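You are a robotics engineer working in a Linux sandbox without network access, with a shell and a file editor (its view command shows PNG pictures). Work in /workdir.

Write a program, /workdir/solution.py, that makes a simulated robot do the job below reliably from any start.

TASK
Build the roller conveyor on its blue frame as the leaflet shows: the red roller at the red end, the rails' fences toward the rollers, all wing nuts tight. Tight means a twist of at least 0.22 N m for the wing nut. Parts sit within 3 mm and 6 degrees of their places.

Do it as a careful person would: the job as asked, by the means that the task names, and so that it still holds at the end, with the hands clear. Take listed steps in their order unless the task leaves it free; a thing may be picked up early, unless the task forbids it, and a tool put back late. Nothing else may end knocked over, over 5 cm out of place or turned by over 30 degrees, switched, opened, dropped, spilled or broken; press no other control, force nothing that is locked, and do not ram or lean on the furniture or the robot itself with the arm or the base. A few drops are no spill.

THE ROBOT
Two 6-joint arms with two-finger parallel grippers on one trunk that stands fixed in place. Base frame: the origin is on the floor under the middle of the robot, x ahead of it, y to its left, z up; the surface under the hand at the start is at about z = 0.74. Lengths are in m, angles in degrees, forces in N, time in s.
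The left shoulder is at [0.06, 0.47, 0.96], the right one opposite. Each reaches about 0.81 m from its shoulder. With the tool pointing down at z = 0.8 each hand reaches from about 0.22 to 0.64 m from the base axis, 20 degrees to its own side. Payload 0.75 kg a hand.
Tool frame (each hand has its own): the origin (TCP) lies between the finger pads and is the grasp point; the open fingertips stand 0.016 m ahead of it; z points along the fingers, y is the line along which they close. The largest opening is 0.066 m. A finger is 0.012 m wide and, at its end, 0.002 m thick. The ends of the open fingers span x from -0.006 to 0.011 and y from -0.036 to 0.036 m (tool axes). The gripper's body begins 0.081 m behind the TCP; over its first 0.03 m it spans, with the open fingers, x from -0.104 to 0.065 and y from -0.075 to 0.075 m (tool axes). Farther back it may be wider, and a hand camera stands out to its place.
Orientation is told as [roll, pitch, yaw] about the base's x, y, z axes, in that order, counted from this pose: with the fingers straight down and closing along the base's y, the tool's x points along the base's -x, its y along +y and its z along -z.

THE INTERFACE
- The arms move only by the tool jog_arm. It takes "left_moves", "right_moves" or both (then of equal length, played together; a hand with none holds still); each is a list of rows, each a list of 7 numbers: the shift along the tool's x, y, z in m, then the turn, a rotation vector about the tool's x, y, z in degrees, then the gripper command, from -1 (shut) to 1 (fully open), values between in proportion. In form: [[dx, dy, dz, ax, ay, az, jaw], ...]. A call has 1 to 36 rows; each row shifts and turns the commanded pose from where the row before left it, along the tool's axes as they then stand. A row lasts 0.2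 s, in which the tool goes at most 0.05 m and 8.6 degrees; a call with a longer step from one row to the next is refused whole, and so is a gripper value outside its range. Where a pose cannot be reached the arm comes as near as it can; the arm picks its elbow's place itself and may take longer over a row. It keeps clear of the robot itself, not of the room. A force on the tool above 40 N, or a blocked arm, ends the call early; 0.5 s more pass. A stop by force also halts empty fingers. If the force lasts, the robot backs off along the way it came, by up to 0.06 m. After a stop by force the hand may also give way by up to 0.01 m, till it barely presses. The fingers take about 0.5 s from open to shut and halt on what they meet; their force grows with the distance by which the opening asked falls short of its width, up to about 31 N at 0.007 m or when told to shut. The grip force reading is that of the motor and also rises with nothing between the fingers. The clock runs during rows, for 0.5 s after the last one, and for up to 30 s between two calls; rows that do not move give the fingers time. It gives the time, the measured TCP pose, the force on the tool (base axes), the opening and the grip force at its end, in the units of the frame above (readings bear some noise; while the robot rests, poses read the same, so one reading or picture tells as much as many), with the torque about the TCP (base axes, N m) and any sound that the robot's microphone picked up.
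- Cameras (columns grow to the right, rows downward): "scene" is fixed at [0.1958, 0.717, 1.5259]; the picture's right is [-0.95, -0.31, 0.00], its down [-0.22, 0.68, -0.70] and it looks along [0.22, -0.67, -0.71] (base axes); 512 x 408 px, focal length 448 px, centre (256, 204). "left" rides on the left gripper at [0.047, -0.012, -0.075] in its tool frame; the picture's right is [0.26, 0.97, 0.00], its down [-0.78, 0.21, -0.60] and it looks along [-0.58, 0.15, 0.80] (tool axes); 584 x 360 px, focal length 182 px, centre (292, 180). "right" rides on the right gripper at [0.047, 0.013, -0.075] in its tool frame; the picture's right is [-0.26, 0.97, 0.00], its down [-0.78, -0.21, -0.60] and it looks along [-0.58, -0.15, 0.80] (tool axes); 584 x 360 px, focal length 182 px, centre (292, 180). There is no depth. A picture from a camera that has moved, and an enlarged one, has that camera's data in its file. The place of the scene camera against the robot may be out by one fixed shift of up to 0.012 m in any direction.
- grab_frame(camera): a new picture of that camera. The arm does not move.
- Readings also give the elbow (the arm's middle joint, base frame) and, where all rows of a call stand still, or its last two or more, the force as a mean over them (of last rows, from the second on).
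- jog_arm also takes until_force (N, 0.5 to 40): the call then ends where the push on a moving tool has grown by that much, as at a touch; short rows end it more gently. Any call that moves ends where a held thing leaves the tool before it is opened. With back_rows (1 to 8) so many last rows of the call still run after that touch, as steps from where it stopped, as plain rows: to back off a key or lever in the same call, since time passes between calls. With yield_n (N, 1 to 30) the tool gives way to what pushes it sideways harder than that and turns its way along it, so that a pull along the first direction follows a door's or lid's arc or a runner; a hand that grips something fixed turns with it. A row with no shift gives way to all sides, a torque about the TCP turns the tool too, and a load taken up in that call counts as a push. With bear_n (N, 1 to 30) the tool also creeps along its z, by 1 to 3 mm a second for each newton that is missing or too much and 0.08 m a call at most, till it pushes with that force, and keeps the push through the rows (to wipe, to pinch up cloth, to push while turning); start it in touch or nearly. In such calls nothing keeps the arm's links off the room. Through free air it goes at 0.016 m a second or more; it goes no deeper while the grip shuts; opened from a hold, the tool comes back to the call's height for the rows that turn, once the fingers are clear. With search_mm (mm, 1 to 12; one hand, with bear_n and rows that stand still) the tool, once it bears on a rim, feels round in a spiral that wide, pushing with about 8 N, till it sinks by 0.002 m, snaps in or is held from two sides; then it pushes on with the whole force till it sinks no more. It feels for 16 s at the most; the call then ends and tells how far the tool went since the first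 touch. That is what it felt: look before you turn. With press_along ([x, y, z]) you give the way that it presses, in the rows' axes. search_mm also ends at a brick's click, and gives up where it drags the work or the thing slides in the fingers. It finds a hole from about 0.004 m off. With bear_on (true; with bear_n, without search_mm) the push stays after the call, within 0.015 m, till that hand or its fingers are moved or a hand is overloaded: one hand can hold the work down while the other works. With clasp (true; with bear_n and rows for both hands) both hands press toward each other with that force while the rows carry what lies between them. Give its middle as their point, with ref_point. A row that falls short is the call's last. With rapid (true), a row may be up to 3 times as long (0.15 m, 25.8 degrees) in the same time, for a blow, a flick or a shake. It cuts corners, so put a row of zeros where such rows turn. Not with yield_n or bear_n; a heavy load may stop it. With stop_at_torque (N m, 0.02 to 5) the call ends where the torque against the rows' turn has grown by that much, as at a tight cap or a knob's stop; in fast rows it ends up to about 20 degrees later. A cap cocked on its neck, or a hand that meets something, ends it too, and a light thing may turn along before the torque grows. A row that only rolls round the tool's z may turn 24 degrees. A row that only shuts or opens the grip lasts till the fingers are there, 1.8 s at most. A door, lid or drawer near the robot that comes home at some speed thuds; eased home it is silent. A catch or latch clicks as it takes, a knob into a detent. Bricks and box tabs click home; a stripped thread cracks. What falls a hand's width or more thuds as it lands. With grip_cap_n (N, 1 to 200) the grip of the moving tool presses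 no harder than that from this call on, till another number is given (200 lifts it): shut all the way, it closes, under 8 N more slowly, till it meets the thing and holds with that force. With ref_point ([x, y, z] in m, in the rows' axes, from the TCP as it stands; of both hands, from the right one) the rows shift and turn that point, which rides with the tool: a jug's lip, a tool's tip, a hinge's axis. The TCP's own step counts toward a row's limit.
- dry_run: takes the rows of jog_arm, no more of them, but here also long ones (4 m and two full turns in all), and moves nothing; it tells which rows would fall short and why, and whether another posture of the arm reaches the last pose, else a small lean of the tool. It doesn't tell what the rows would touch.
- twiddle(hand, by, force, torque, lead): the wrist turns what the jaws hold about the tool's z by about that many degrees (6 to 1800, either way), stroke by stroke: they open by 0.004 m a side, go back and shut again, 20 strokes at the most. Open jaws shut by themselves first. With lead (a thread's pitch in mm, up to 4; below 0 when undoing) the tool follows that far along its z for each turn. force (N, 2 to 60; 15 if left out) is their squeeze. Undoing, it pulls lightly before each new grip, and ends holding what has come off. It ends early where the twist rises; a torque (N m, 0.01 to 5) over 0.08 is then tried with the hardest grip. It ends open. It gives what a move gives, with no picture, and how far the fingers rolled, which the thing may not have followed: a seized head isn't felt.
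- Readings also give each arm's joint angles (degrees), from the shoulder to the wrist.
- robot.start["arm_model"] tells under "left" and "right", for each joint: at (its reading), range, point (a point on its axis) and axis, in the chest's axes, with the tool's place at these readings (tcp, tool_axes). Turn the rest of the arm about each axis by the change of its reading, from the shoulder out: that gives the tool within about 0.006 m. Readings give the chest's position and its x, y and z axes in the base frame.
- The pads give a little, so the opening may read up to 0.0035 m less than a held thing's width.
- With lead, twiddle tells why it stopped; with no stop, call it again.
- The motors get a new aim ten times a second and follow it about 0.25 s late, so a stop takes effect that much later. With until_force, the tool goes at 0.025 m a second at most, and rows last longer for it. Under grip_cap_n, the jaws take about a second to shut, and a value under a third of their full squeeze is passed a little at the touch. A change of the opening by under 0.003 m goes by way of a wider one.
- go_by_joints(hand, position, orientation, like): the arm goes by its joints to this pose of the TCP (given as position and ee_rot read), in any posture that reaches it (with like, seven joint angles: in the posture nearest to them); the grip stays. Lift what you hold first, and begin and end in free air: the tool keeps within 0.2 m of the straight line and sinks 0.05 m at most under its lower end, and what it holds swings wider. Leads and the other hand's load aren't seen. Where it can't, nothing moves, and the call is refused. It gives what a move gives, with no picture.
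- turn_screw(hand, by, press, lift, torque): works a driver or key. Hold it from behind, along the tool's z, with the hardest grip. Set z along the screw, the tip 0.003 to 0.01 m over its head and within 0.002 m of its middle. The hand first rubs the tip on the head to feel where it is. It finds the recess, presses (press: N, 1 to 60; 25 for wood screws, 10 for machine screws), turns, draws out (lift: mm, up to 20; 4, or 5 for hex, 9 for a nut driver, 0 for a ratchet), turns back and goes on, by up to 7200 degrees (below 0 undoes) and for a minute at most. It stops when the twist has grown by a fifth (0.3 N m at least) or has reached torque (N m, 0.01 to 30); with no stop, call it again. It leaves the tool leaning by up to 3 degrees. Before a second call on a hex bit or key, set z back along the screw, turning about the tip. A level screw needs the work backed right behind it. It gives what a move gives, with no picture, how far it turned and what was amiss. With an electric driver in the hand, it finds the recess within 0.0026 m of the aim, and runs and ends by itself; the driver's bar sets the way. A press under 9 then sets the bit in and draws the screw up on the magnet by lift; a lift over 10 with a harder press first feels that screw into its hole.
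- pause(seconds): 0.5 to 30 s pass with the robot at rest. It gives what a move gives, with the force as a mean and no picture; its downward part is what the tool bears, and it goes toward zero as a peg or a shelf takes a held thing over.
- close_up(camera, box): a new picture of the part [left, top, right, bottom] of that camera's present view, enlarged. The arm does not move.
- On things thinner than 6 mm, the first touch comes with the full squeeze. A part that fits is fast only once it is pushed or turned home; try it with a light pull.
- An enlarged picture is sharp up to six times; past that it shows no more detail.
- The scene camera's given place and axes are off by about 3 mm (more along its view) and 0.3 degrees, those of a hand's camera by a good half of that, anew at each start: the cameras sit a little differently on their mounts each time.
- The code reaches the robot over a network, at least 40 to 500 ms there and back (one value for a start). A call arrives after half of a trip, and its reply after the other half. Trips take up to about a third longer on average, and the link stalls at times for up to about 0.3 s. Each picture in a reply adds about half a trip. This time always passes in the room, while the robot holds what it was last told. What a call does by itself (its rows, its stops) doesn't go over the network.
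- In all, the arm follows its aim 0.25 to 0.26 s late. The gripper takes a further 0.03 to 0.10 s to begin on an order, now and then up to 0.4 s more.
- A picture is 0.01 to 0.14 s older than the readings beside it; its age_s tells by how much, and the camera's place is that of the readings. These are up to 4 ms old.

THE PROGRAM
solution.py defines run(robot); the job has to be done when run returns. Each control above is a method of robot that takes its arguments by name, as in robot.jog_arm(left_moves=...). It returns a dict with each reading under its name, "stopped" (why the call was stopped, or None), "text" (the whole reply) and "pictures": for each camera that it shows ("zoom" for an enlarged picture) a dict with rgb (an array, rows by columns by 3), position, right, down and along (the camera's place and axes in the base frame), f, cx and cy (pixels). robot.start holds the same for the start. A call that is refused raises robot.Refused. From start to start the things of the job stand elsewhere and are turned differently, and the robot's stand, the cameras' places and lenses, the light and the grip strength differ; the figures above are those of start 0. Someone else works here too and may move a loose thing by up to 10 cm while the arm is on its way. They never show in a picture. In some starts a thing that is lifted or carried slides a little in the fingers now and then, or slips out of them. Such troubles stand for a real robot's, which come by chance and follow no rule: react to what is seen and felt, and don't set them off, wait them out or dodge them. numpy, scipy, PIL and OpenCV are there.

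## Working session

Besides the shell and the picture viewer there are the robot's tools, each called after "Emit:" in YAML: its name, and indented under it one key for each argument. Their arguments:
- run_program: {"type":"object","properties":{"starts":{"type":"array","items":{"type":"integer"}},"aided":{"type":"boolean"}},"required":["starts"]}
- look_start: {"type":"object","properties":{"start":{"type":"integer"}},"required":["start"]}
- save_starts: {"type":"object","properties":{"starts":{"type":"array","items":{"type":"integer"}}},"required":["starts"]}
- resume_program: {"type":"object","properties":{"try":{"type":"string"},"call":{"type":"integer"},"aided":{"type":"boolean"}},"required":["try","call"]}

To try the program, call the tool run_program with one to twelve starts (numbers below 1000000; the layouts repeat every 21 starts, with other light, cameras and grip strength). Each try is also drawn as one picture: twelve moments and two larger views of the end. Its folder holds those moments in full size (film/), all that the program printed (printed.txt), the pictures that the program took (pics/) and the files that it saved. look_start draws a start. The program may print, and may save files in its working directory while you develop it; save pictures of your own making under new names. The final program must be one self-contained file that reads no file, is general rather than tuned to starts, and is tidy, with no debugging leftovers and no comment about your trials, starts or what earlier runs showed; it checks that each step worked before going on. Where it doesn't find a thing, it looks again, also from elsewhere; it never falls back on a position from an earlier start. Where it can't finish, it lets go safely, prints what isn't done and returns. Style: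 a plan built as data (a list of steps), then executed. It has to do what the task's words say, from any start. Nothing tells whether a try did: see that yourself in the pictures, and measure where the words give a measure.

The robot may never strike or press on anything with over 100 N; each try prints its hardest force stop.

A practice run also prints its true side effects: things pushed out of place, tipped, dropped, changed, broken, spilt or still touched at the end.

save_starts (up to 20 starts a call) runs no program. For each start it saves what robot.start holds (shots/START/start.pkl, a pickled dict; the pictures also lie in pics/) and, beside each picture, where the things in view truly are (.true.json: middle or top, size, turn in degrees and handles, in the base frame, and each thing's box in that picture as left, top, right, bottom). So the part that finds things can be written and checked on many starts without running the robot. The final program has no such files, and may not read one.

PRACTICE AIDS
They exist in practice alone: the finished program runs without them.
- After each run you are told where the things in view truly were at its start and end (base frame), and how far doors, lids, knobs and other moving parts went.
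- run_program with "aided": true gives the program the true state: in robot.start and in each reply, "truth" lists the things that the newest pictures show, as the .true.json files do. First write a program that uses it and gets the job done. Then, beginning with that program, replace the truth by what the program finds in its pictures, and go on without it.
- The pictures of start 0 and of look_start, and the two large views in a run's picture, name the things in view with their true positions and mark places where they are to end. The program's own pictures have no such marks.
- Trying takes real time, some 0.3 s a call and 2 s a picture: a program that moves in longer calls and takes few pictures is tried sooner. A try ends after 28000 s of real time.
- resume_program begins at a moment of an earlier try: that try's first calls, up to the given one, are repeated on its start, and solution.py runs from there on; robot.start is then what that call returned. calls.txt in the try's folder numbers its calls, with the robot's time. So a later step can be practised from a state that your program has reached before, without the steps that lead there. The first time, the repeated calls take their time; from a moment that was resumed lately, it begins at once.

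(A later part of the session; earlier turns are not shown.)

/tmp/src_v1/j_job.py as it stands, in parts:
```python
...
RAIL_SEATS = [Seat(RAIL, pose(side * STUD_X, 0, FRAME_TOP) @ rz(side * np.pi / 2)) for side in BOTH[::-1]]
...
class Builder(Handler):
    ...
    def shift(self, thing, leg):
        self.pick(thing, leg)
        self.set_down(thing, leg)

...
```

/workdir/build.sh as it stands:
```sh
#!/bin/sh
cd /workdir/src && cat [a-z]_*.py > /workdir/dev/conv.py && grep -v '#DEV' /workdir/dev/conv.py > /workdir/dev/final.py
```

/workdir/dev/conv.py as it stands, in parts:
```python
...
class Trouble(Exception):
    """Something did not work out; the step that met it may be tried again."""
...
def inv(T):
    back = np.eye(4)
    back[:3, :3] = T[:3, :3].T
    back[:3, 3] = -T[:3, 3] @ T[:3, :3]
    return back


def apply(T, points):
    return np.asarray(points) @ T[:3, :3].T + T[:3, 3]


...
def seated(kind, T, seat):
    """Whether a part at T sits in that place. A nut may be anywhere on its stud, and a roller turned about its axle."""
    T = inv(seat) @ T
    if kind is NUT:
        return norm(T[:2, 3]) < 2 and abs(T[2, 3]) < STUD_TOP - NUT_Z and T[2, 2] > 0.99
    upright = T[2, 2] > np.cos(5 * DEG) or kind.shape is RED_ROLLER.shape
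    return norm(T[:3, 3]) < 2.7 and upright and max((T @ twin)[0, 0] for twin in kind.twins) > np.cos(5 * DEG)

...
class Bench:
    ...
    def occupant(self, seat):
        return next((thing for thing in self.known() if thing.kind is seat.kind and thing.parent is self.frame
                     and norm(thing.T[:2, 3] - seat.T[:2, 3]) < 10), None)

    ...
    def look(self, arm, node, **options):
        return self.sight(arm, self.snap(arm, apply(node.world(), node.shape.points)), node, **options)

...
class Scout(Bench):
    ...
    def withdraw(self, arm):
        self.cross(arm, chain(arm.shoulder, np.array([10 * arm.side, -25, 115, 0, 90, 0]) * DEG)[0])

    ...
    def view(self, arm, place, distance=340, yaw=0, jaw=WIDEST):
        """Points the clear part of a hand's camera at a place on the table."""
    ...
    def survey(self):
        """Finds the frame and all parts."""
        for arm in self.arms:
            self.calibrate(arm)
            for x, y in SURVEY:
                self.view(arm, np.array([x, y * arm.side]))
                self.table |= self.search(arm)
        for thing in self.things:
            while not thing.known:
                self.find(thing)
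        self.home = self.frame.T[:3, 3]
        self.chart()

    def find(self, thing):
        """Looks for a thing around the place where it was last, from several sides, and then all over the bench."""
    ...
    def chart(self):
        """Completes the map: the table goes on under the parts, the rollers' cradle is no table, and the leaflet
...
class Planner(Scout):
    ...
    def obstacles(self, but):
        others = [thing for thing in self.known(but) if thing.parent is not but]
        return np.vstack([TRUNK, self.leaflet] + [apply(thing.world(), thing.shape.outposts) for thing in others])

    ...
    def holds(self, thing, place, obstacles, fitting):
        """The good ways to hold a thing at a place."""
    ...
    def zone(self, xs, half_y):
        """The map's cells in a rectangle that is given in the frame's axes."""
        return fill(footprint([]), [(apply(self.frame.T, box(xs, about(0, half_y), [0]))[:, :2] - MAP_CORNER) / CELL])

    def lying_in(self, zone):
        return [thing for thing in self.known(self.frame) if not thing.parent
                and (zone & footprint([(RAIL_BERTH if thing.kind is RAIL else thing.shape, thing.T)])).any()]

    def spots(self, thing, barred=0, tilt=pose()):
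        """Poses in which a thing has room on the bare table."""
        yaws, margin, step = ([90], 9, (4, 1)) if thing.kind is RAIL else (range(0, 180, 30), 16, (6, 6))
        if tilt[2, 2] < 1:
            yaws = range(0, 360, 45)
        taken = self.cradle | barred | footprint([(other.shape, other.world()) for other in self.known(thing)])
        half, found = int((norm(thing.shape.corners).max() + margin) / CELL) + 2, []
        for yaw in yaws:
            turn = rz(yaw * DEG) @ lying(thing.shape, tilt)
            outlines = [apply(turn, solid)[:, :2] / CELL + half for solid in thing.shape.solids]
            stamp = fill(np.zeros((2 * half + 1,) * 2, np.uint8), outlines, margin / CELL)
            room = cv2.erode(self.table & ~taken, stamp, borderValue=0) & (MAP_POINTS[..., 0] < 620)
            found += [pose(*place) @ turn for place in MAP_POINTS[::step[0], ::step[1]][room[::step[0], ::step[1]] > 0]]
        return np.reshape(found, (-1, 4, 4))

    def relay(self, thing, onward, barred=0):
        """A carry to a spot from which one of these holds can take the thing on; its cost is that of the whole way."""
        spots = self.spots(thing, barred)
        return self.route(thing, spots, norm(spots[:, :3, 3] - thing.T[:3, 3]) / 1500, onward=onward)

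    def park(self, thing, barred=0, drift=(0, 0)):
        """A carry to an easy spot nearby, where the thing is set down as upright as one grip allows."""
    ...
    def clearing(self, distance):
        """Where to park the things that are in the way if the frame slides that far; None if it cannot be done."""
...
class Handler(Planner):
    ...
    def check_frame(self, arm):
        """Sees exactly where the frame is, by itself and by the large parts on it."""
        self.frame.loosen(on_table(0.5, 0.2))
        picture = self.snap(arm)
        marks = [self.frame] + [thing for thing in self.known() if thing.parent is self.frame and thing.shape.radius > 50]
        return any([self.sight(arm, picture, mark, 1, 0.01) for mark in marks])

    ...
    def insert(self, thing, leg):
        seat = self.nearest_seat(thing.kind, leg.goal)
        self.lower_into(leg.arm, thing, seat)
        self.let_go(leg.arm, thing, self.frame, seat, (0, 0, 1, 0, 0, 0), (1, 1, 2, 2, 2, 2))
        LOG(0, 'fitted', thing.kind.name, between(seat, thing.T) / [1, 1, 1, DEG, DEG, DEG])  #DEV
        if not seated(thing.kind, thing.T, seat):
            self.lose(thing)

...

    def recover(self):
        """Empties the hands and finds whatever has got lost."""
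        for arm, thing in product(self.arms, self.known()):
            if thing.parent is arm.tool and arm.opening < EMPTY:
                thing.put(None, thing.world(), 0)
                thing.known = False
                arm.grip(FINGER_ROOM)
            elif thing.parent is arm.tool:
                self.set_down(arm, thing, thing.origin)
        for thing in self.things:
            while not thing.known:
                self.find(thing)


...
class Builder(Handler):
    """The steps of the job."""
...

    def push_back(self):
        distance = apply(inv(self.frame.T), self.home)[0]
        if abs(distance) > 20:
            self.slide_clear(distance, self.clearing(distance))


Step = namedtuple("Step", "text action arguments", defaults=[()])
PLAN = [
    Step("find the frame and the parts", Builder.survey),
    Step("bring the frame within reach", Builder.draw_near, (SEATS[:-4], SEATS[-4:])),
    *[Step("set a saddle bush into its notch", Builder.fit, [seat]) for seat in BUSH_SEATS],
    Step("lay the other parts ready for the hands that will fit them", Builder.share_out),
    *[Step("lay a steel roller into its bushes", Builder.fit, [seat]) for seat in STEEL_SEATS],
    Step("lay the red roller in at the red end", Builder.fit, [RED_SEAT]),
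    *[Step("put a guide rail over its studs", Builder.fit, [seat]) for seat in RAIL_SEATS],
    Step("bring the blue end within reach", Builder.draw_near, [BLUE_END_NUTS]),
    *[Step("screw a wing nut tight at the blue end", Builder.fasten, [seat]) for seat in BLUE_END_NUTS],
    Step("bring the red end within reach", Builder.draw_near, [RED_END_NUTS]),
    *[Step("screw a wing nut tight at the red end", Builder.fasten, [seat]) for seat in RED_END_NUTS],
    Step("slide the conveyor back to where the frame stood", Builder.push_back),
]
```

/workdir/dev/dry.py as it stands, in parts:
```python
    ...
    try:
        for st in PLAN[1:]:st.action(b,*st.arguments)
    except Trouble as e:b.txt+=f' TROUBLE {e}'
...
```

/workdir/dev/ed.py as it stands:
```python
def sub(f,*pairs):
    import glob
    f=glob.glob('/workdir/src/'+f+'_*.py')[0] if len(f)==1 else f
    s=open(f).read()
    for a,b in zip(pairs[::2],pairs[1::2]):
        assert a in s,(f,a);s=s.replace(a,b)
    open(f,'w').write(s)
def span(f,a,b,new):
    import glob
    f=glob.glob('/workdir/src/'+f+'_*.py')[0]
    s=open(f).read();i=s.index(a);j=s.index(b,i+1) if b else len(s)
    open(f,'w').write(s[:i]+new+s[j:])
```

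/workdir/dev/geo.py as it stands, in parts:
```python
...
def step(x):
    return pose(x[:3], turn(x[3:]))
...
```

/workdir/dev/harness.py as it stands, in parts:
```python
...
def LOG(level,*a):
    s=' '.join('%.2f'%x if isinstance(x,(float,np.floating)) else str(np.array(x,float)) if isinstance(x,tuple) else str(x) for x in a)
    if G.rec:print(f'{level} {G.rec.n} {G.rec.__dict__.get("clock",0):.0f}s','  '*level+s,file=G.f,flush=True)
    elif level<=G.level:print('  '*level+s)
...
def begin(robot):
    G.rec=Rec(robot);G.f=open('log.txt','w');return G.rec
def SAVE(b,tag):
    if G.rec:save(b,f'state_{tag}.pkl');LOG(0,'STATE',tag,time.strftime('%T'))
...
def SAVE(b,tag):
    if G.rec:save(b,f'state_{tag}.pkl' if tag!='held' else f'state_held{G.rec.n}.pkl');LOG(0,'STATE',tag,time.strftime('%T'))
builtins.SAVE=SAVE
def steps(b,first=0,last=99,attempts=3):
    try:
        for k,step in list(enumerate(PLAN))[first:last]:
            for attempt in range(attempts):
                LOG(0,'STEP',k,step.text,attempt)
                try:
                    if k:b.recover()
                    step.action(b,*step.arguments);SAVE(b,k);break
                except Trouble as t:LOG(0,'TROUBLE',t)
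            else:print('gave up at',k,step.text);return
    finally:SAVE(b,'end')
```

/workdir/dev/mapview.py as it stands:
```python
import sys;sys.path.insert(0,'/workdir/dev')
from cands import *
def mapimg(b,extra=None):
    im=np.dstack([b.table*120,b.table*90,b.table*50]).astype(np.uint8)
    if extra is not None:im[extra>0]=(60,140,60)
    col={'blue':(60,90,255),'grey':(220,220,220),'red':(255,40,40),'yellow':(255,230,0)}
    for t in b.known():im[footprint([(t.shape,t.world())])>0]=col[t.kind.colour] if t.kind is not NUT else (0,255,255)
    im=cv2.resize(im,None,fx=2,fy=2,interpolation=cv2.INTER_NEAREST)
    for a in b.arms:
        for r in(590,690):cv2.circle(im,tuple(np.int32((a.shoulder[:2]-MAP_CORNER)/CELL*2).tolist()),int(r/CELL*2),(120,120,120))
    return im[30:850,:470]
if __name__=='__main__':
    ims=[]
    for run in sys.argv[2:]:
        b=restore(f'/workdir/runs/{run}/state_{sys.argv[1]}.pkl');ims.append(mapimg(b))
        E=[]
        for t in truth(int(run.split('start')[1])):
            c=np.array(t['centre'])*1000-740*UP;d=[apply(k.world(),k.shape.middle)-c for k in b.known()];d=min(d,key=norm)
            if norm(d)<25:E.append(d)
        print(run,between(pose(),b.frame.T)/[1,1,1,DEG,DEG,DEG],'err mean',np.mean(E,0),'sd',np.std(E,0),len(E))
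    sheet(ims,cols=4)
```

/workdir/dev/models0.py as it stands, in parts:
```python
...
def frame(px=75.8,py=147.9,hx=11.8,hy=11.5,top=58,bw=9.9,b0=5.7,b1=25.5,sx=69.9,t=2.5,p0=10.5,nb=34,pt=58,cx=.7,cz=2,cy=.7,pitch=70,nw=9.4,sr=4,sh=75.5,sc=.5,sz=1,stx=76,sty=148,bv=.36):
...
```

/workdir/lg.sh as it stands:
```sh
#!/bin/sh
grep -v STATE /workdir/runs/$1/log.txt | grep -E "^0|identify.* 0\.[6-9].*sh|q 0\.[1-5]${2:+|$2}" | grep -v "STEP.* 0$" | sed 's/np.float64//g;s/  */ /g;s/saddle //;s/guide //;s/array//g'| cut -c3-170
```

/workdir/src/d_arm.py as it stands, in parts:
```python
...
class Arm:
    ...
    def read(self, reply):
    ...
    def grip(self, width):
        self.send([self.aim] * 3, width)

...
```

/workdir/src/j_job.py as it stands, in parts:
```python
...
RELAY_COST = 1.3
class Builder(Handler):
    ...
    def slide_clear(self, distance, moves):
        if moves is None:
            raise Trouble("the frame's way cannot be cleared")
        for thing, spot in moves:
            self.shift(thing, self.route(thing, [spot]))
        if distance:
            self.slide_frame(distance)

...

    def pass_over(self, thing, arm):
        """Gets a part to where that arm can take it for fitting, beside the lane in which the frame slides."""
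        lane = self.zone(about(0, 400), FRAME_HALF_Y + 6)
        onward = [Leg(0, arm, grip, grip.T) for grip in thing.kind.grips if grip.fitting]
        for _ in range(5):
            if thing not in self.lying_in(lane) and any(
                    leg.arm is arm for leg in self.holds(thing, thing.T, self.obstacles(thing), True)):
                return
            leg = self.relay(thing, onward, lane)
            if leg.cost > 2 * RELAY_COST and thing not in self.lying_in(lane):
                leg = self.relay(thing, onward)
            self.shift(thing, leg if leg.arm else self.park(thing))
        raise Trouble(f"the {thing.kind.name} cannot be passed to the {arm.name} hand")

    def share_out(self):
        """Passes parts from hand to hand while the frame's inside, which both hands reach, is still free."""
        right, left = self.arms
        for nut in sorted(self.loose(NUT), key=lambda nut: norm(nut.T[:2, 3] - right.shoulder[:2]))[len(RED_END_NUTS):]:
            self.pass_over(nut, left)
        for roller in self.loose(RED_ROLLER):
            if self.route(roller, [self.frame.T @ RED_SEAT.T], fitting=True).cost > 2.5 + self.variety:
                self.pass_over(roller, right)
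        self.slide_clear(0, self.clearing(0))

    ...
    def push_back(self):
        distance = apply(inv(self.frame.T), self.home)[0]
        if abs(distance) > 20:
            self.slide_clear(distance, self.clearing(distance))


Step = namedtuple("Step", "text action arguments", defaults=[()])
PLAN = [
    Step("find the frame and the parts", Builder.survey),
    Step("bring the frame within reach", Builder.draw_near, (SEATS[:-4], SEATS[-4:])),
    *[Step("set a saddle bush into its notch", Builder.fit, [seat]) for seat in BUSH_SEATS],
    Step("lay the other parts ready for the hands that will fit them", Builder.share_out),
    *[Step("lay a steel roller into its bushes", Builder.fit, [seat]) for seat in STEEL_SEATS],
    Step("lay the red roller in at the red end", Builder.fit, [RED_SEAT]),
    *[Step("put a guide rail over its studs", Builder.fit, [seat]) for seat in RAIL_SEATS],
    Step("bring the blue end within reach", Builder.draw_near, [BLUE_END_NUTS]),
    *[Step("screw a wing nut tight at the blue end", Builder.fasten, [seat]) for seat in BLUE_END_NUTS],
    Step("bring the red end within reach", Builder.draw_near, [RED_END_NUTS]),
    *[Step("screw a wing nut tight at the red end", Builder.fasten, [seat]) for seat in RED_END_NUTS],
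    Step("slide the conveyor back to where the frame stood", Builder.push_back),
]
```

View /tmp/m.png

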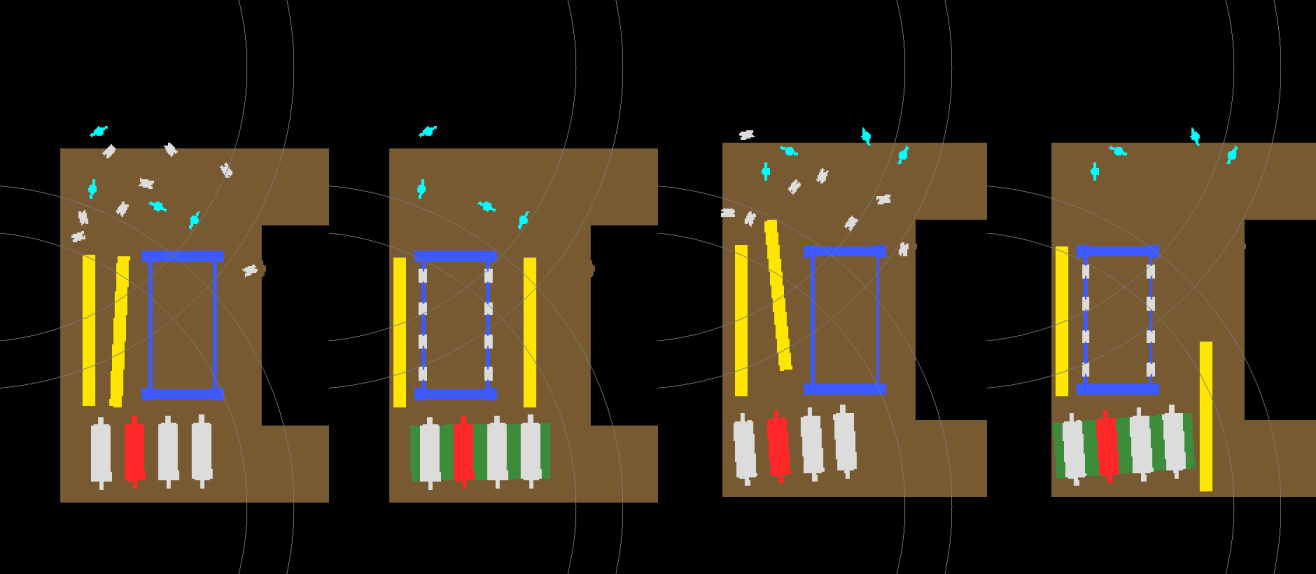

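```bash
cd /workdir && export OMP_NUM_THREADS=1 OPENBLAS_NUM_THREADS=1 && python - <<'E'
import sys;sys.path.insert(0,'dev')
from ed import *
sub('h','MAP_POINTS[..., 0] < 620','MAP_POINTS[..., 0] < 660')
span('j','    def pass_over','    def share_out','''    def pass_over(self, thing, arm):
        """Gets a part to where that arm can take it for fitting, out of the frame's way if there is room."""
        lane = self.zone((-400, FRAME_HALF_X), FRAME_HALF_Y + 6)
        onward = [Leg(0, arm, grip, grip.T) for grip in thing.kind.grips if grip.fitting]
        for _ in range(5):
            at_hand = any(leg.arm is arm for leg in self.holds(thing, thing.T, self.obstacles(thing), True))
            aside = thing not in self.lying_in(lane)
            leg = Leg() if at_hand and aside else self.relay(thing, onward, lane)
            if at_hand and not leg.arm:
                return
            if aside and leg.cost > 2 * RELAY_COST:
                leg = self.relay(thing, onward)
            self.shift(thing, leg if leg.arm else self.park(thing))
        raise Trouble(f"the {thing.kind.name} cannot be passed to the {arm.name} hand")

''')
sub('j','''            self.slide_clear(distance, self.clearing(distance))


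''','''            self.slide_clear(distance, self.clearing(distance))

    def inspect(self):
        """Looks at each large part once more: it must still lie in its place."""
        arm = self.out[0]
        self.view(arm, self.frame.T[:2, 3], 300)
        self.check_frame(arm)
        for seat in STEEL_SEATS + [RED_SEAT] + RAIL_SEATS:
            thing = self.occupant(seat)
            if not (thing and self.look(arm, thing) and seated(seat.kind, thing.T, seat.T)):
                raise Trouble(f"a {seat.kind.name} is not seen in its place")

    def stand_clear(self):
        for arm in self.out:
            self.withdraw(arm)

    def carry_out(self, step):
        """Tries a step till it works, with more varied grips and places each time. Tells whether it did."""
        for attempt in range(ATTEMPTS):
            self.variety = 0.5 * max(0, attempt - 1)
            LOG(0, 'STEP', PLAN.index(step) if 0 else [s is step for s in PLAN + WIND_UP].index(True), step.text, attempt)  #DEV
            try:
                step.action(self, *step.arguments)
                SAVE(self, [s is step for s in PLAN + WIND_UP].index(True))  #DEV
                return True
            except (Trouble, self.robot.Refused) as trouble:
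                print(f"Trying to {step.text}: {trouble}.")
                LOG(0, 'TROUBLE', trouble)  #DEV
        return False


''')
E
sed -n '/^Step/,$p' src/j_job.py | head -3
```

```text
Step = namedtuple("Step", "text action arguments", defaults=[()])
PLAN = [
    Step("find the frame and the parts", Builder.survey),
```

```bash
cd /workdir && export OMP_NUM_THREADS=1 OPENBLAS_NUM_THREADS=1 && python - <<'E'
import sys;sys.path.insert(0,'dev')
from ed import *
span('j','    def push_back','Step = namedtuple','''    def push_back(self):
        for _ in range(3):
            distance = apply(inv(self.frame.T), self.home)[0]
            if abs(distance) < 20:
                return
            self.slide_clear(distance, self.clearing(distance))
        raise Trouble("the frame is not back in its place")

    def stand_clear(self):
        for arm in self.out:
            self.withdraw(arm)

    def carry_out(self, step, attempts):
        """Tries a step till it works, with more varied grips and places each time. Tells whether it did."""
        for attempt in range(attempts):
            self.variety = 0.5 * max(0, attempt - 1)
            LOG(0, 'STEP', [s is step for s in PLAN + WIND_UP].index(True), step.text, attempt)  #DEV
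            try:
                if attempt:
                    self.empty_hands()
                    self.find_all()
                step.action(self, *step.arguments)
                SAVE(self, [s is step for s in PLAN + WIND_UP].index(True))  #DEV
                return True
            except (Trouble, self.robot.Refused) as trouble:
                print(f"Trying to {step.text}: {trouble}.")
                LOG(0, 'TROUBLE', trouble)  #DEV
        return False


''')
sub('j','''Builder.push_back),
]''','''Builder.push_back),
    Step("take the hands away", Builder.stand_clear),
]
WIND_UP = [Step("put down what is held", Builder.empty_hands), *PLAN[-2:]]
ATTEMPTS = 8


def run(robot):
    builder = Builder(robot)
    for done, step in enumerate(PLAN):
        if not builder.carry_out(step, ATTEMPTS):
            for last in WIND_UP:
                builder.carry_out(last, 1)
            print("Not done: " + "; ".join(rest.text for rest in PLAN[done:-2] or [step]) + ".")
            return
    print("The conveyor is built.")''')
sub('i','''    def recover(self):
        """Empties the hands and finds whatever has got lost."""
''','''    def empty_hands(self):
        """Puts what is held back where it came from."""
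''','''        for thing in self.things:
            while not thing.known:
                self.find(thing)
''','')
sub('g','''        for thing in self.things:
            while not thing.known:
                self.find(thing)
        self.home = self.frame.T[:3, 3]
        self.chart()
''','''        self.find_all()
        self.home = self.frame.T[:3, 3]
        self.chart()

    def find_all(self):
        for thing in self.things:
            while not thing.known:
                self.find(thing)
''')
s=open('dev/harness.py').read()
s=s[:s.index('def steps')]+'''def steps(b,first=0,last=99,attempts=4):
    try:
        for k,step in list(enumerate(PLAN))[first:last]:
            if os.path.exists('/workdir/STOP') or os.path.exists('STOP'):print('stopped at',k);return
            if not b.carry_out(step,attempts):print('gave up at',k,step.text);return
    finally:
        SAVE(b,'end');import resource;r=resource.getrusage(resource.RUSAGE_SELF);print('cpu %.0f s, %.0f MB'%(r.ru_utime,r.ru_maxrss/1024))
'''
open('dev/harness.py','w').write(s)
sub('dev/dry.py','PLAN[1:]','PLAN[1:-1]')
E
./build.sh; (timeout 560 python dev/dry.py 2 5 8 & timeout 560 python dev/dry.py 3 12 13; wait) | sort -n
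cat > dev/whole.py <<'E'
import os;os.environ['OMP_NUM_THREADS']=os.environ['OPENBLAS_NUM_THREADS']='1'
import sys;sys.path.insert(0,'/workdir/dev')
from harness import *
def run(robot):
    steps(Builder(begin(robot)))
E
cp dev/whole.py solution.py
```

```text
2 14s  raL0* raL10* <-120 c0.0> buR0 buR15 buR5 buR0* buL10 buR20 buR50!* buL0 buR5* buL0 buR5* buL0 nuR5* nuL0* nuR5* nuL0* roL0 roL0 roL0 roL5/11 raL0 raL10 nuL0 nuL0 nuR0 nuR0 <120 c0.0>
3 14s  raL0* raL10* <-120 c0.1> buR0 buR10 buR5 buR0* buL15 buR20 buR10* buL5 buR5* buL5 buR40* buL10 nuR5* nuL5* nuR15* nuL0* roL0 roL0 roL0 roL10/14 raL5 raL10 nuL0 nuL5* nuL0 nuR0 nuR0 <120 c0.1>
5 11s  raR0* <-80 c0.5> buR0 buR5 buR0 buR15 buR5 buR30 buR20 buR15* buL20 nuR5* nuL5* nuR20* nuL5* roL10/14* roR18/10* roL15/21 roL5/16 roL7/5 roR0 raR20 raR0 <-48 c0.0> nuL0 nuL15* nuL0 nuR0 nuR0 <128 c0.7>
8 26s  raL0* <-72 c0.0> buR10 buL15 buR0* buL0 buL20 buR15* buL0 buR20* buL0 buR5* buL0 buR0* buL0 nuR0* nuR10* roL0 roL0 roL0 roL0 raL0 raL0 nuL0 nuL0 <-88 c0.0> nuR0 nuR15* nuR0 <160 c0.0>
12 11s  raR0* raL20* <-120 c1.3> buR0 buR5 buR0 buR15 buR5 buR30 buR25 buR20* buL15 nuR5* nuL5* nuR5* nuL5* roL10/14* roR18/10* roL15/21 roL11/14 roL18/10 roR0 raR20 raL10 <-48 c0.0> nuL0 nuL0 nuR0 nuR0 <168 c1.5>
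13 14s  raR0* <-64 c0.2> buR0 buR5 buR0 buR15 buR5 buR25 buR30!* buL10 buR15* buL20 nuR25* nuR15* nuL5* roL15/18* roR14/10* roL25/29 roL10/18 roL5/7 roR0 raR20 raR0 <-72 c0.0> nuL0 nuL0 nuR0 nuR0 <136 c0.3>
```

Emit:
run_program:
  starts: [0,8,9]

```text
start 0: the program ran to its end; ended at 1673 s after 1126 calls; force stops 0; side effects: none; picture: runs/020_start0/film.png
truly, at the start (base frame, m): saddle bush middle [0.43, -0.294, 0.754], turned 36.0 degrees; saddle bush middle [0.534, -0.198, 0.754], turned 50.0 degrees; saddle bush middle [0.479, -0.209, 0.754], turned 124.0 degrees; saddle bush middle [0.305, -0.125, 0.754], turned -143.0 degrees; saddle bush middle [0.518, -0.123, 0.754], turned -145.0 degrees; saddle bush middle [0.577, -0.262, 0.754], turned 82.0 degrees; saddle bush middle [0.351, -0.254, 0.754], turned 166.0 degrees; saddle bush middle [0.588, -0.139, 0.754], turned -17.0 degrees; steel roller middle [0.365, 0.336, 0.775], turned 6.0 degrees; steel roller middle [0.58, 0.359, 0.775], turned 6.0 degrees; steel roller middle [0.509, 0.351, 0.775], turned 6.0 degrees; brake roller middle [0.437, 0.343, 0.775], turned 6.0 degrees; guide rail middle [0.391, 0.053, 0.755], turned -90.0 degrees; guide rail middle [0.333, 0.07, 0.755], turned -86.0 degrees; wing nut middle [0.417, -0.184, 0.75], turned -162.0 degrees; wing nut middle [0.499, -0.278, 0.75], turned 4.0 degrees
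truly, at the end (base frame, m): saddle bush middle [0.497, 0.171, 0.786], turned -90.0 degrees; saddle bush middle [0.496, -0.039, 0.786], turned 90.0 degrees; saddle bush middle [0.497, 0.031, 0.786], turned 90.0 degrees; steel roller middle [0.427, 0.031, 0.789], turned 90.0 degrees; steel roller middle [0.429, 0.171, 0.789], turned 90.0 degrees; steel roller middle [0.427, 0.101, 0.789], turned 90.0 degrees; brake roller middle [0.426, -0.039, 0.789], turned -90.0 degrees; guide rail middle [0.503, 0.065, 0.815], turned -90.0 degrees; guide rail middle [0.35, 0.066, 0.815], turned 90.0 degrees; wing nut middle [0.417, -0.184, 0.75], turned -162.0 degrees; wing nut middle [0.503, 0.214, 0.814], turned 102.0 degrees; wing nut middle [0.46, -0.344, 0.75], turned 32.0 degrees; wing nut middle [0.351, 0.215, 0.814], turned 92.0 degrees; leaflet middle [0.741, 0.061, 0.873], turned -91.0 degrees; conveyor frame middle [0.426, 0.067, 0.779], turned -90.0 degrees; roller cradle middle [0.47, 0.347, 0.752], turned -84.0 degrees
Trying to set a saddle bush into its notch: the saddle bush is not where it was thought to be.
Trying to bring the red end within reach: the frame is not where it was thought to be.
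Trying to bring the red end within reach: a frame is not found.
Trying to bring the red end within reach: a frame is not found.
Trying to bring the red end within reach: a frame is not found.
gave up at 20 bring the red end within reach
cpu 152 s, 192 MB

start 8: the program ran to its end; ended at 2265 s after 1209 calls; force stops 0; side effects: none; picture: runs/020_start8/film.png
truly, at the start (base frame, m): saddle bush middle [0.504, -0.032, 0.754], turned -68.0 degrees; saddle bush middle [0.409, -0.045, 0.754], turned -23.0 degrees; saddle bush middle [0.571, -0.065, 0.754], turned 125.0 degrees; saddle bush middle [0.321, -0.184, 0.754], turned 159.0 degrees; saddle bush middle [0.295, -0.234, 0.754], turned -84.0 degrees; saddle bush middle [0.469, -0.218, 0.754], turned 129.0 degrees; saddle bush middle [0.586, 0.136, 0.754], turned -90.0 degrees; saddle bush middle [0.475, -0.175, 0.754], turned -180.0 degrees; steel roller middle [0.282, 0.435, 0.775], turned 4.0 degrees; steel roller middle [0.498, 0.449, 0.775], turned 4.0 degrees; steel roller middle [0.426, 0.444, 0.775], turned 4.0 degrees; brake roller middle [0.354, 0.439, 0.775], turned 4.0 degrees; guide rail middle [0.326, 0.112, 0.755], turned -89.0 degrees; guide rail middle [0.257, 0.11, 0.755], turned 90.0 degrees; wing nut middle [0.369, -0.109, 0.75], turned 157.0 degrees; wing nut middle [0.489, -0.076, 0.75], turned 178.0 degrees
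truly, at the end (base frame, m): saddle bush middle [0.53, 0.065, 0.786], turned -90.0 degrees; saddle bush middle [0.529, 0.275, 0.786], turned -90.0 degrees; steel roller middle [0.461, 0.135, 0.789], turned 90.0 degrees; steel roller middle [0.462, 0.275, 0.789], turned 90.0 degrees; steel roller middle [0.461, 0.205, 0.789], turned 90.0 degrees; brake roller middle [0.463, 0.065, 0.789], turned 90.0 degrees; guide rail middle [0.537, 0.17, 0.815], turned -90.0 degrees; guide rail middle [0.384, 0.171, 0.815], turned 90.0 degrees; wing nut middle [0.369, -0.109, 0.75], turned 157.0 degrees; wing nut middle [0.288, -0.068, 0.75], turned -90.0 degrees; wing nut middle [0.384, 0.318, 0.814], turned 107.0 degrees; wing nut middle [0.536, 0.318, 0.814], turned -67.0 degrees; conveyor frame middle [0.46, 0.17, 0.779], turned -90.0 degrees; leaflet middle [0.743, 0.273, 0.873], turned -83.0 degrees; roller cradle middle [0.392, 0.442, 0.752], turned -86.0 degrees
Trying to set a saddle bush into its notch: the saddle bush is not where it was thought to be.
Trying to set a saddle bush into its notch: the saddle bush is not where it was thought to be.
Trying to lay the other parts ready for the hands that will fit them: the wing nut is not where it was thought to be.
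Trying to bring the red end within reach: the frame is not where it was thought to be.
Trying to bring the red end within reach: a frame is not found.
Trying to bring the red end within reach: a frame is not found.
Trying to bring the red end within reach: a frame is not found.
gave up at 20 bring the red end within reach
cpu 215 s, 192 MB

start 9: the program ran to its end; ended at 1207 s after 967 calls; force stops 0; side effects: none; picture: runs/020_start9/film.png
truly, at the start (base frame, m): saddle bush middle [0.376, -0.287, 0.754], turned -118.0 degrees; saddle bush middle [0.432, -0.402, 0.754], turned 3.0 degrees; saddle bush middle [0.485, -0.237, 0.754], turned -97.0 degrees; saddle bush middle [0.425, -0.337, 0.754], turned 121.0 degrees; saddle bush middle [0.367, -0.333, 0.754], turned 27.0 degrees; saddle bush middle [0.436, -0.234, 0.754], turned 140.0 degrees; saddle bush middle [0.342, -0.382, 0.754], turned 149.0 degrees; saddle bush middle [0.683, -0.238, 0.754], turned -9.0 degrees; steel roller middle [0.317, 0.258, 0.775], turned -2.0 degrees; steel roller middle [0.533, 0.252, 0.775], turned -2.0 degrees; steel roller middle [0.461, 0.254, 0.775], turned -2.0 degrees; brake roller middle [0.389, 0.256, 0.775], turned -2.0 degrees; guide rail middle [0.378, -0.023, 0.755], turned -86.0 degrees; guide rail middle [0.304, -0.11, 0.755], turned -90.0 degrees; wing nut middle [0.373, -0.229, 0.75], turned -57.0 degrees; wing nut middle [0.512, -0.4, 0.75], turned -27.0 degrees
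truly, at the end (base frame, m): saddle bush middle [0.484, -0.113, 0.786], turned 97.0 degrees; saddle bush middle [0.467, 0.025, 0.786], turned 97.0 degrees; saddle bush middle [0.476, -0.044, 0.786], turned 97.0 degrees; saddle bush middle [0.459, 0.095, 0.786], turned -83.0 degrees; steel roller middle [0.406, -0.053, 0.789], turned -83.0 degrees; steel roller middle [0.391, 0.086, 0.789], turned 97.0 degrees; steel roller middle [0.399, 0.016, 0.789], turned 97.0 degrees; brake roller middle [0.415, -0.121, 0.789], turned -83.0 degrees; guide rail middle [0.327, -0.027, 0.815], turned 97.0 degrees; guide rail middle [0.478, -0.009, 0.815], turned -83.0 degrees; wing nut middle [0.373, -0.229, 0.75], turned -57.0 degrees; wing nut middle [0.459, 0.138, 0.815], turned -36.0 degrees; roller cradle middle [0.424, 0.256, 0.752], turned -92.0 degrees; conveyor frame middle [0.402, -0.018, 0.779], turned -83.0 degrees; dust cap middle [0.495, 0.435, 0.748], turned 90.0 degrees; leaflet middle [0.772, 0.007, 0.873], turned -96.0 degrees
Trying to screw a wing nut tight at the blue end: the wing nut is not where it was thought to be.
Trying to screw a wing nut tight at the blue end: the left arm was stopped: stopped in row 5 (left hand): the held thing left the tool; the commanded pose is now the measured one.
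Trying to screw a wing nut tight at the blue end: the left arm was stopped: stopped in row 5 (left hand): the held thing left the tool; the commanded pose is now the measured one.
Trying to screw a wing nut tight at the blue end: the left arm was stopped: stopped in row 5 (left hand): the held thing left the tool; the commanded pose is now the measured one.
gave up at 18 screw a wing nut tight at the blue end
cpu 82 s, 192 MB
```

```bash
cd /workdir && ./lg.sh 020_start0 'slid|stroke' | cut -c1-150 | awk 'NR<150'
```

```text
14 23s identify rail [393. 36. 0.] up [0. 0. 1.] [0.99 0.99 0.99] sh 1.00 other 0 6
20 23s identify bush [ 594. -150. 0.] up [0. 0. 1.] [0.57 0.93 0.93] sh 1.00 other 0.57 24
21 23s identify wing nut [ 499.34 -287.17 0. ] up [0. 0. 1.] [0.37 0.83 0.83] sh 1.00 other 0.25 24
22 23s identify bush [ 537. -204. 0.] up [0. 0. 1.] [0.79 0.8 0.8 ] sh 1.00 other 0.31 24
23 23s identify bush [ 525. -129. 0.] up [0. 0. 1.] [0.42 0.85 0.85] sh 1.00 other 0.42 24
24 23s identify bush [ 429. -303. 0.] up [0. 0. 1.] [0.87 0.87 0.87] sh 1.00 other 0.27 24
25 23s identify wing nut [ 420.42 -190.04 0. ] up [0. 0. 1.] [0.39 0.77 0.81] sh 1.00 other 0.21 24
26 23s identify bush [ 579. -270. 0.] up [0. 0. 1.] [0.87 0.87 0.88] sh 1.00 other 0.35 24
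27 23s identify bush [ 483. -219. 0.] up [0. 0. 1.] [0.9 0.9 0.9] sh 1.00 other 0.32 24
28 23s identify wing nut [ 459.87 -341.8 0. ] up [0. 0. 1.] [0.78 0.83 0.85] sh 1.00 other 0.20 24
31 23s identify bush [ 585. -291. 0.] up [0. 0. 1.] [0.35 0.83 0.86] sh 0.74 other 0.29 24
36 37s identify rail [339. 57. 0.] up [0. 0. 1.] [0.91 0.91 0.91] sh 1.00 other 0 6
42 37s identify bush [ 354. -264. 0.] up [0. 0. 1.] [0.42 0.85 0.85] sh 1.00 other 0.42 24
43 37s identify bush [ 312. -129. 0.] up [0. 0. 1.] [0.38 0.86 0.87] sh 1.00 other 0.38 24
73 66s identify wing nut [ 659.58 -308.54 0. ] up [0. 0. 1.] [0.56 0.83 0.83] sh 1.00 other 0.26 24
101 105s identify red roller [444. 336. 35.] up [0. 0. 1.] [0.82 0.82 0.82] sh 0.86 other 0 6
102 105s identify steel roller [516. 348. 35.] up [0. 0. 1.] [0.92 0.92 0.92] sh 1.00 other 0 6
103 105s identify steel roller [585. 345. 35.] up [0. 0. 1.] [0.87 0.87 0.87] sh 1.00 other 0 6
108 111s identify steel roller [372. 333. 35.] up [0. 0. 1.] [0.84 0.84 0.84] sh 1.00 other 0 6
118 127s draw -80 strain [0.96] [inf] [('rail', ([335., 68.]), ([270., 72.])), ('guide rail', ([392., 51.]), ([306., 60.]))]
118 127s pick rail [335. 68. -0.] left cost 0.01 lean 0 w 3 to [270. 72. 0.]
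136 153s pick rail [392. 52. 0.] left cost 0.02 lean 0 w 3 to [306. 60. 0.]
162 183s slide -80 left 0.07
163 184s slid [-0.01 0.16 0.02] [10.3, -9.6, 2.0] [-0.47 -0.53 -0.1 ] 4.70
164 185s slid [-0.15 0.15 0.25] [17.6, -16.2, 0.3] [-1.23 -1.27 -0.4 ] 5.00
165 186s slid [-5.03 3.39 0.16] [18.3, -14.2, -0.1] [-1.43 -1.18 -0.5 ] 5.00
166 186s slid [-8.22 4.93 0.16] [18.2, -13.9, 0.2] [-1.43 -1.08 -0.61] 5.00
167 188s slid [-9.9 5.48 0.16] [20.5, -11.4, -0.1] [-1.53 -0.89 -0.81] 5.00
168 188s slid [-13.51 5.88 0.17] [20.0, -8.6, 0.1] [-1.93 -0.51 -1. ] 5.10
169 189s slid [-13.79 5.91 0.17] [19.9, -6.9, 1.0] [-2.03 -0.42 -1.1 ] 5.10
170 190s slid [-16.36 5.41 0.17] [16.3, 0.2, 1.7] [-2.23 -0.03 -1.09] 5.10
171 191s slid [-20.96 3.5 0.26] [15.1, 2.3, -0.5] [-2.04 0.27 -0.99] 5.10
172 192s slid [-26.94 1.18 0.25] [16.7, 2.2, 5.5] [-1.85 0.58 -0.59] 5.10
173 193s slid [-33.7 -1.48 0.26] [16.8, 3.1, 5.1] [-2.03 0.36 -0.39] 5.20
174 194s slid [-45.07 -3.94 0.07] [19.4, -2.1, 2.1] [-2.12 0.15 0.4 ] 5.10
175 195s slid [-57.58 -4.39 0.18] [19.5, -4.5, 1.6] [-2.11 -0.06 0.79] 5.10
176 196s slid [-68.36 -4.2 0.19] [19.5, -7.1, -0.7] [-1.89 -0.15 0.88] 5.10
177 197s slid [-80.21 -3.01 -0.09] [16.9, -8.5, -0.4] [-2.14 -0.57 0.67] 5.20
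181 204s frame at [429.09 63.23 -0.07 0.04 0.06 -1.06]
181 204s pick bush [ 429. -295. -0.] right cost 0.01 lean 0 w 14 to [357. -40. 31.]
184 213s TROUBLE the bush is not where it was thought to be
184 213s STEP 2 set a bush into its notch 1
188 217s identify bush [ 411. -222. 0.] up [0. 0. 1.] [0.78 0.88 0.88] sh 1.00 other 0.65 126
188 217s pick bush [ 412. -222. 0.] right cost 0.01 lean 0 w 14 to [357. -40. 31.]
214 246s fitted bush [ 0.18 -0.57 1.07 0.14 -0.08 0.02]
214 246s pick bush [ 306. -126. 0.] right cost 0.92 lean 15 w 14 to [496. -44. 31.]
245 279s fitted bush [ 0.65 0.25 -0.43 0.35 -2.36 0.17]
245 279s pick bush [ 533. -200. 0.] right cost 0.25 lean 10 w 14 to [358. 29. 32.]
258 300s see bush q 0.50 sh 0.87 chi 1 [-0.2 0.1 0. ] [-0.1 -0.2 -0.3]
275 313s fitted bush [-0. -0.24 0.91 0.11 -0.11 -0.33]
275 313s pick bush [ 575. -264. 0.] right cost 2.95 lean 30 w 14 to [497. 27. 31.]
302 343s fitted bush [-0.09 0.19 0.54 0.13 0.15 0.29]
302 343s pick bush [ 350. -256. 0.] right cost 1.55 lean 20 w 14 to [359. 99. 32.]
333 379s fitted bush [ 0.26 -0.34 0.9 -0.17 -0.33 0.1 ]
333 379s pick bush [ 517. -126. 0.] right cost 1.44 lean 10 w 26 to [426. 6. 0.]
351 410s pick bush [425. 6. 0.] left cost 0.34 lean 10 w 14 to [498. 97. 31.]
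387 454s fitted bush [ 0.05 0.28 0.45 -0.19 0.13 0.49]
387 454s pick bush [ 587. -142. 0.] right cost 1.88 lean 20 w 26 to [426. 24. 0.]
404 484s pick bush [427. 23. 0.] left cost 0.32 lean 10 w 14 to [361. 169. 32.]
433 523s fitted bush [-0.15 -0.38 0.78 0.08 -0.08 0.16]
433 523s pick bush [ 478. -211. 0.] right cost 1.10 lean 10 w 14 to [408. 6. 0.]
454 560s pick bush [409. 6. 0.] left cost 0.37 lean 10 w 14 to [501. 166. 31.]
485 602s fitted bush [ 0.07 0.45 0.16 -0.2 -0.04 0.26]
485 602s pick wing nut [ 498. -280. 0.] right cost 1.43 lean 5 w 16 to [408. 6. 0.]
505 635s pick wing nut [409. 3. 0.] left cost 0.64 lean 5 w 16 to [300. 276. 0.]
526 671s pick wing nut [ 656. -301. -0.] right cost 2.29 lean 20 w 38 to [426. 42. 0.]
538 691s see wing nut q 0.58 sh 0.97 chi 1 [ 0.3 -0.4 -0.4] [1.3 0.1 0.5]
545 704s pick wing nut [427. 43. 0.] left cost 0.33 lean 0 w 16 to [282. 330. 0.]
563 737s pick steel roller [368. 333. 35.] left cost 0.16 lean 5 w 40 to [428. 28. 49.]
595 772s fitted steel roller [ 0.28 -0.05 0.31 -0. 0.26 0.13]
595 772s pick steel roller [511. 348. 35.] left cost 0.06 lean 0 w 40 to [429. 97. 49.]
623 804s fitted steel roller [ 0.54 -0.14 0.2 -0.02 0.22 0.01]
623 804s pick steel roller [583. 355. 35.] left cost 0.06 lean 0 w 40 to [430. 167. 49.]
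647 832s fitted steel roller [-0.81 -0.28 0.61 0.07 0.21 0.09]
647 832s pick red roller [440. 341. 35.] left cost 1.03 lean 10 w 40 to [426. -43. 49.]
676 866s fitted red roller [-0.39 -0.01 0.72 0.11 0.13 0.2 ]
676 866s pick rail [305. 60. 0.] left cost 0.76 lean 10 w 3 to [505. 61. 59.]
702 893s fitted rail [ 0.01 -0.03 1.45 -0.14 -0.05 0.01]
702 893s pick rail [271. 71. 0.] left cost 0.19 lean 0 w 3 to [353. 64. 60.]
728 923s fitted rail [ 0.07 0.01 1.07 -0.3 -0.25 0. ]
728 923s draw 0 strain [0.01] [0.] []
728 923s pick wing nut [299. 276. 0.] left cost 0.72 lean 0 w 16 to [507. 209. 63.]
754 959s started [ 1.29 -0.5 -3.33] rose 0.02 [-7.3, 3.1, -4.0] in tool [-0.57 0.1 18.99]
757 962s see red roller q 0.55 sh 0.24 chi 0 [-0.1 0. -0. ] [ 0. 0. -0.]
762 970s stroke 69.19 0.13 15.60 [4.7, -2.1, -1.1]
766 979s stroke 68.44 0.10 15.90 [-6.0, 2.7, 0.9]
770 988s stroke 67.70 0.07 15.70 [4.9, -3.1, -0.9]
773 991s see red roller q 0.49 sh 0.21 chi 0 [-0. -0. 0.] [ 0. 0. -0.]
779 1000s stroke 67.53 0.09 15.90 [4.7, -2.6, 0.2]
783 1008s stroke 66.78 0.08 15.60 [-1.7, 1.0, 1.3]
787 1017s stroke 66.03 0.10 15.60 [0.4, -0.3, -0.7]
790 1021s see red roller q 0.44 sh 0.16 chi 0 [-0. -0. 0.] [-0. 0. -0.]
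795 1027s stroke 65.12 0.07 15.60 [3.5, -0.4, 0.0]
799 1036s stroke 64.37 0.10 15.50 [-1.7, 0.9, -0.2]
803 1044s stroke 63.63 0.09 15.50 [2.0, -0.6, 0.7]
811 1056s stroke 62.94 0.12 15.70 [8.2, -3.9, -0.1]
820 1067s twists [0. 0.2 0.34 0.47 0.53 0.52]
820 1067s stroke 62.41 0.52 15.80 [-3.6, 0.3, -0.8]
822 1068s see red roller q 0.17 sh 0.36 chi 0 [-0.1 0.1 0.2] [-0. 0. 0.]
824 1070s tight 10 62.36
824 1070s pick wing nut [282. 330. 0.] left cost 0.69 lean 0 w 16 to [354. 212. 63.]
851 1105s started [ 0.02 0.16 -3.14] rose 0.17 [-3.8, 1.7, -13.4] in tool [-0.74 0.04 19.1 ]
854 1109s see rail q 0.55 sh 0.23 chi 0 [0.1 0.2 0.1] [-0. 0. 0.]
860 1118s stroke 68.72 0.07 15.60 [4.0, -2.8, -3.5]
864 1126s stroke 67.97 0.11 15.70 [-1.8, -0.8, 0.6]
868 1136s stroke 67.22 0.07 15.50 [-0.5, 0.7, -0.8]
871 1139s see rail q 0.57 sh 0.25 chi 2 [ 0.1 -0.3 -0.2] [ 0.1 -0. 0. ]
877 1147s stroke 66.65 0.17 15.70 [-6.2, 3.4, -0.4]
881 1155s stroke 65.90 0.15 15.60 [-0.4, -0.9, -0.1]
885 1163s stroke 65.16 0.08 15.40 [1.5, -0.9, 0.1]
888 1167s see rail q 0.38 sh 0.13 chi 1 [-0.1 -0. -0.4] [ 0. -0. -0.]
888 1167s see rail q 0.23 sh 0.23 chi 1 [ 0.1 -0.1 -0.3] [0.1 0. 0. ]
893 1173s stroke 64.12 0.05 15.50 [-1.3, -1.5, -0.1]
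897 1181s stroke 63.37 0.16 15.60 [-0.5, -0.4, -1.9]
901 1191s stroke 62.63 0.06 15.80 [-1.6, 1.1, 0.3]
904 1194s see rail q 0.57 sh 0.11 chi 0 [-0.1 0. -0.1] [ 0. -0. -0.]
904 1194s see rail q 0.44 sh 0.22 chi 1 [-0. -0.2 -0.2] [ 0.1 0. -0. ]
909 1202s stroke 62.15 0.07 15.90 [4.2, -2.0, 2.2]
916 1212s twists [0. 0.3 0.49 0.54]
916 1212s stroke 61.63 0.54 16.20 [-0.2, -0.7, -1.0]
920 1215s tight 10 62.76
920 1215s draw -56 strain [0.05] [0.] []
922 1217s TROUBLE the frame is not where it was thought to be
922 1217s STEP 20 bring the red end within reach 1
990 1369s TROUBLE a frame is not found
990 1369s STEP 20 bring the red end within reach 2
1058 1521s TROUBLE a frame is not found
1058 1521s STEP 20 bring the red end within reach 3
1126 1673s TROUBLE a frame is not found
```

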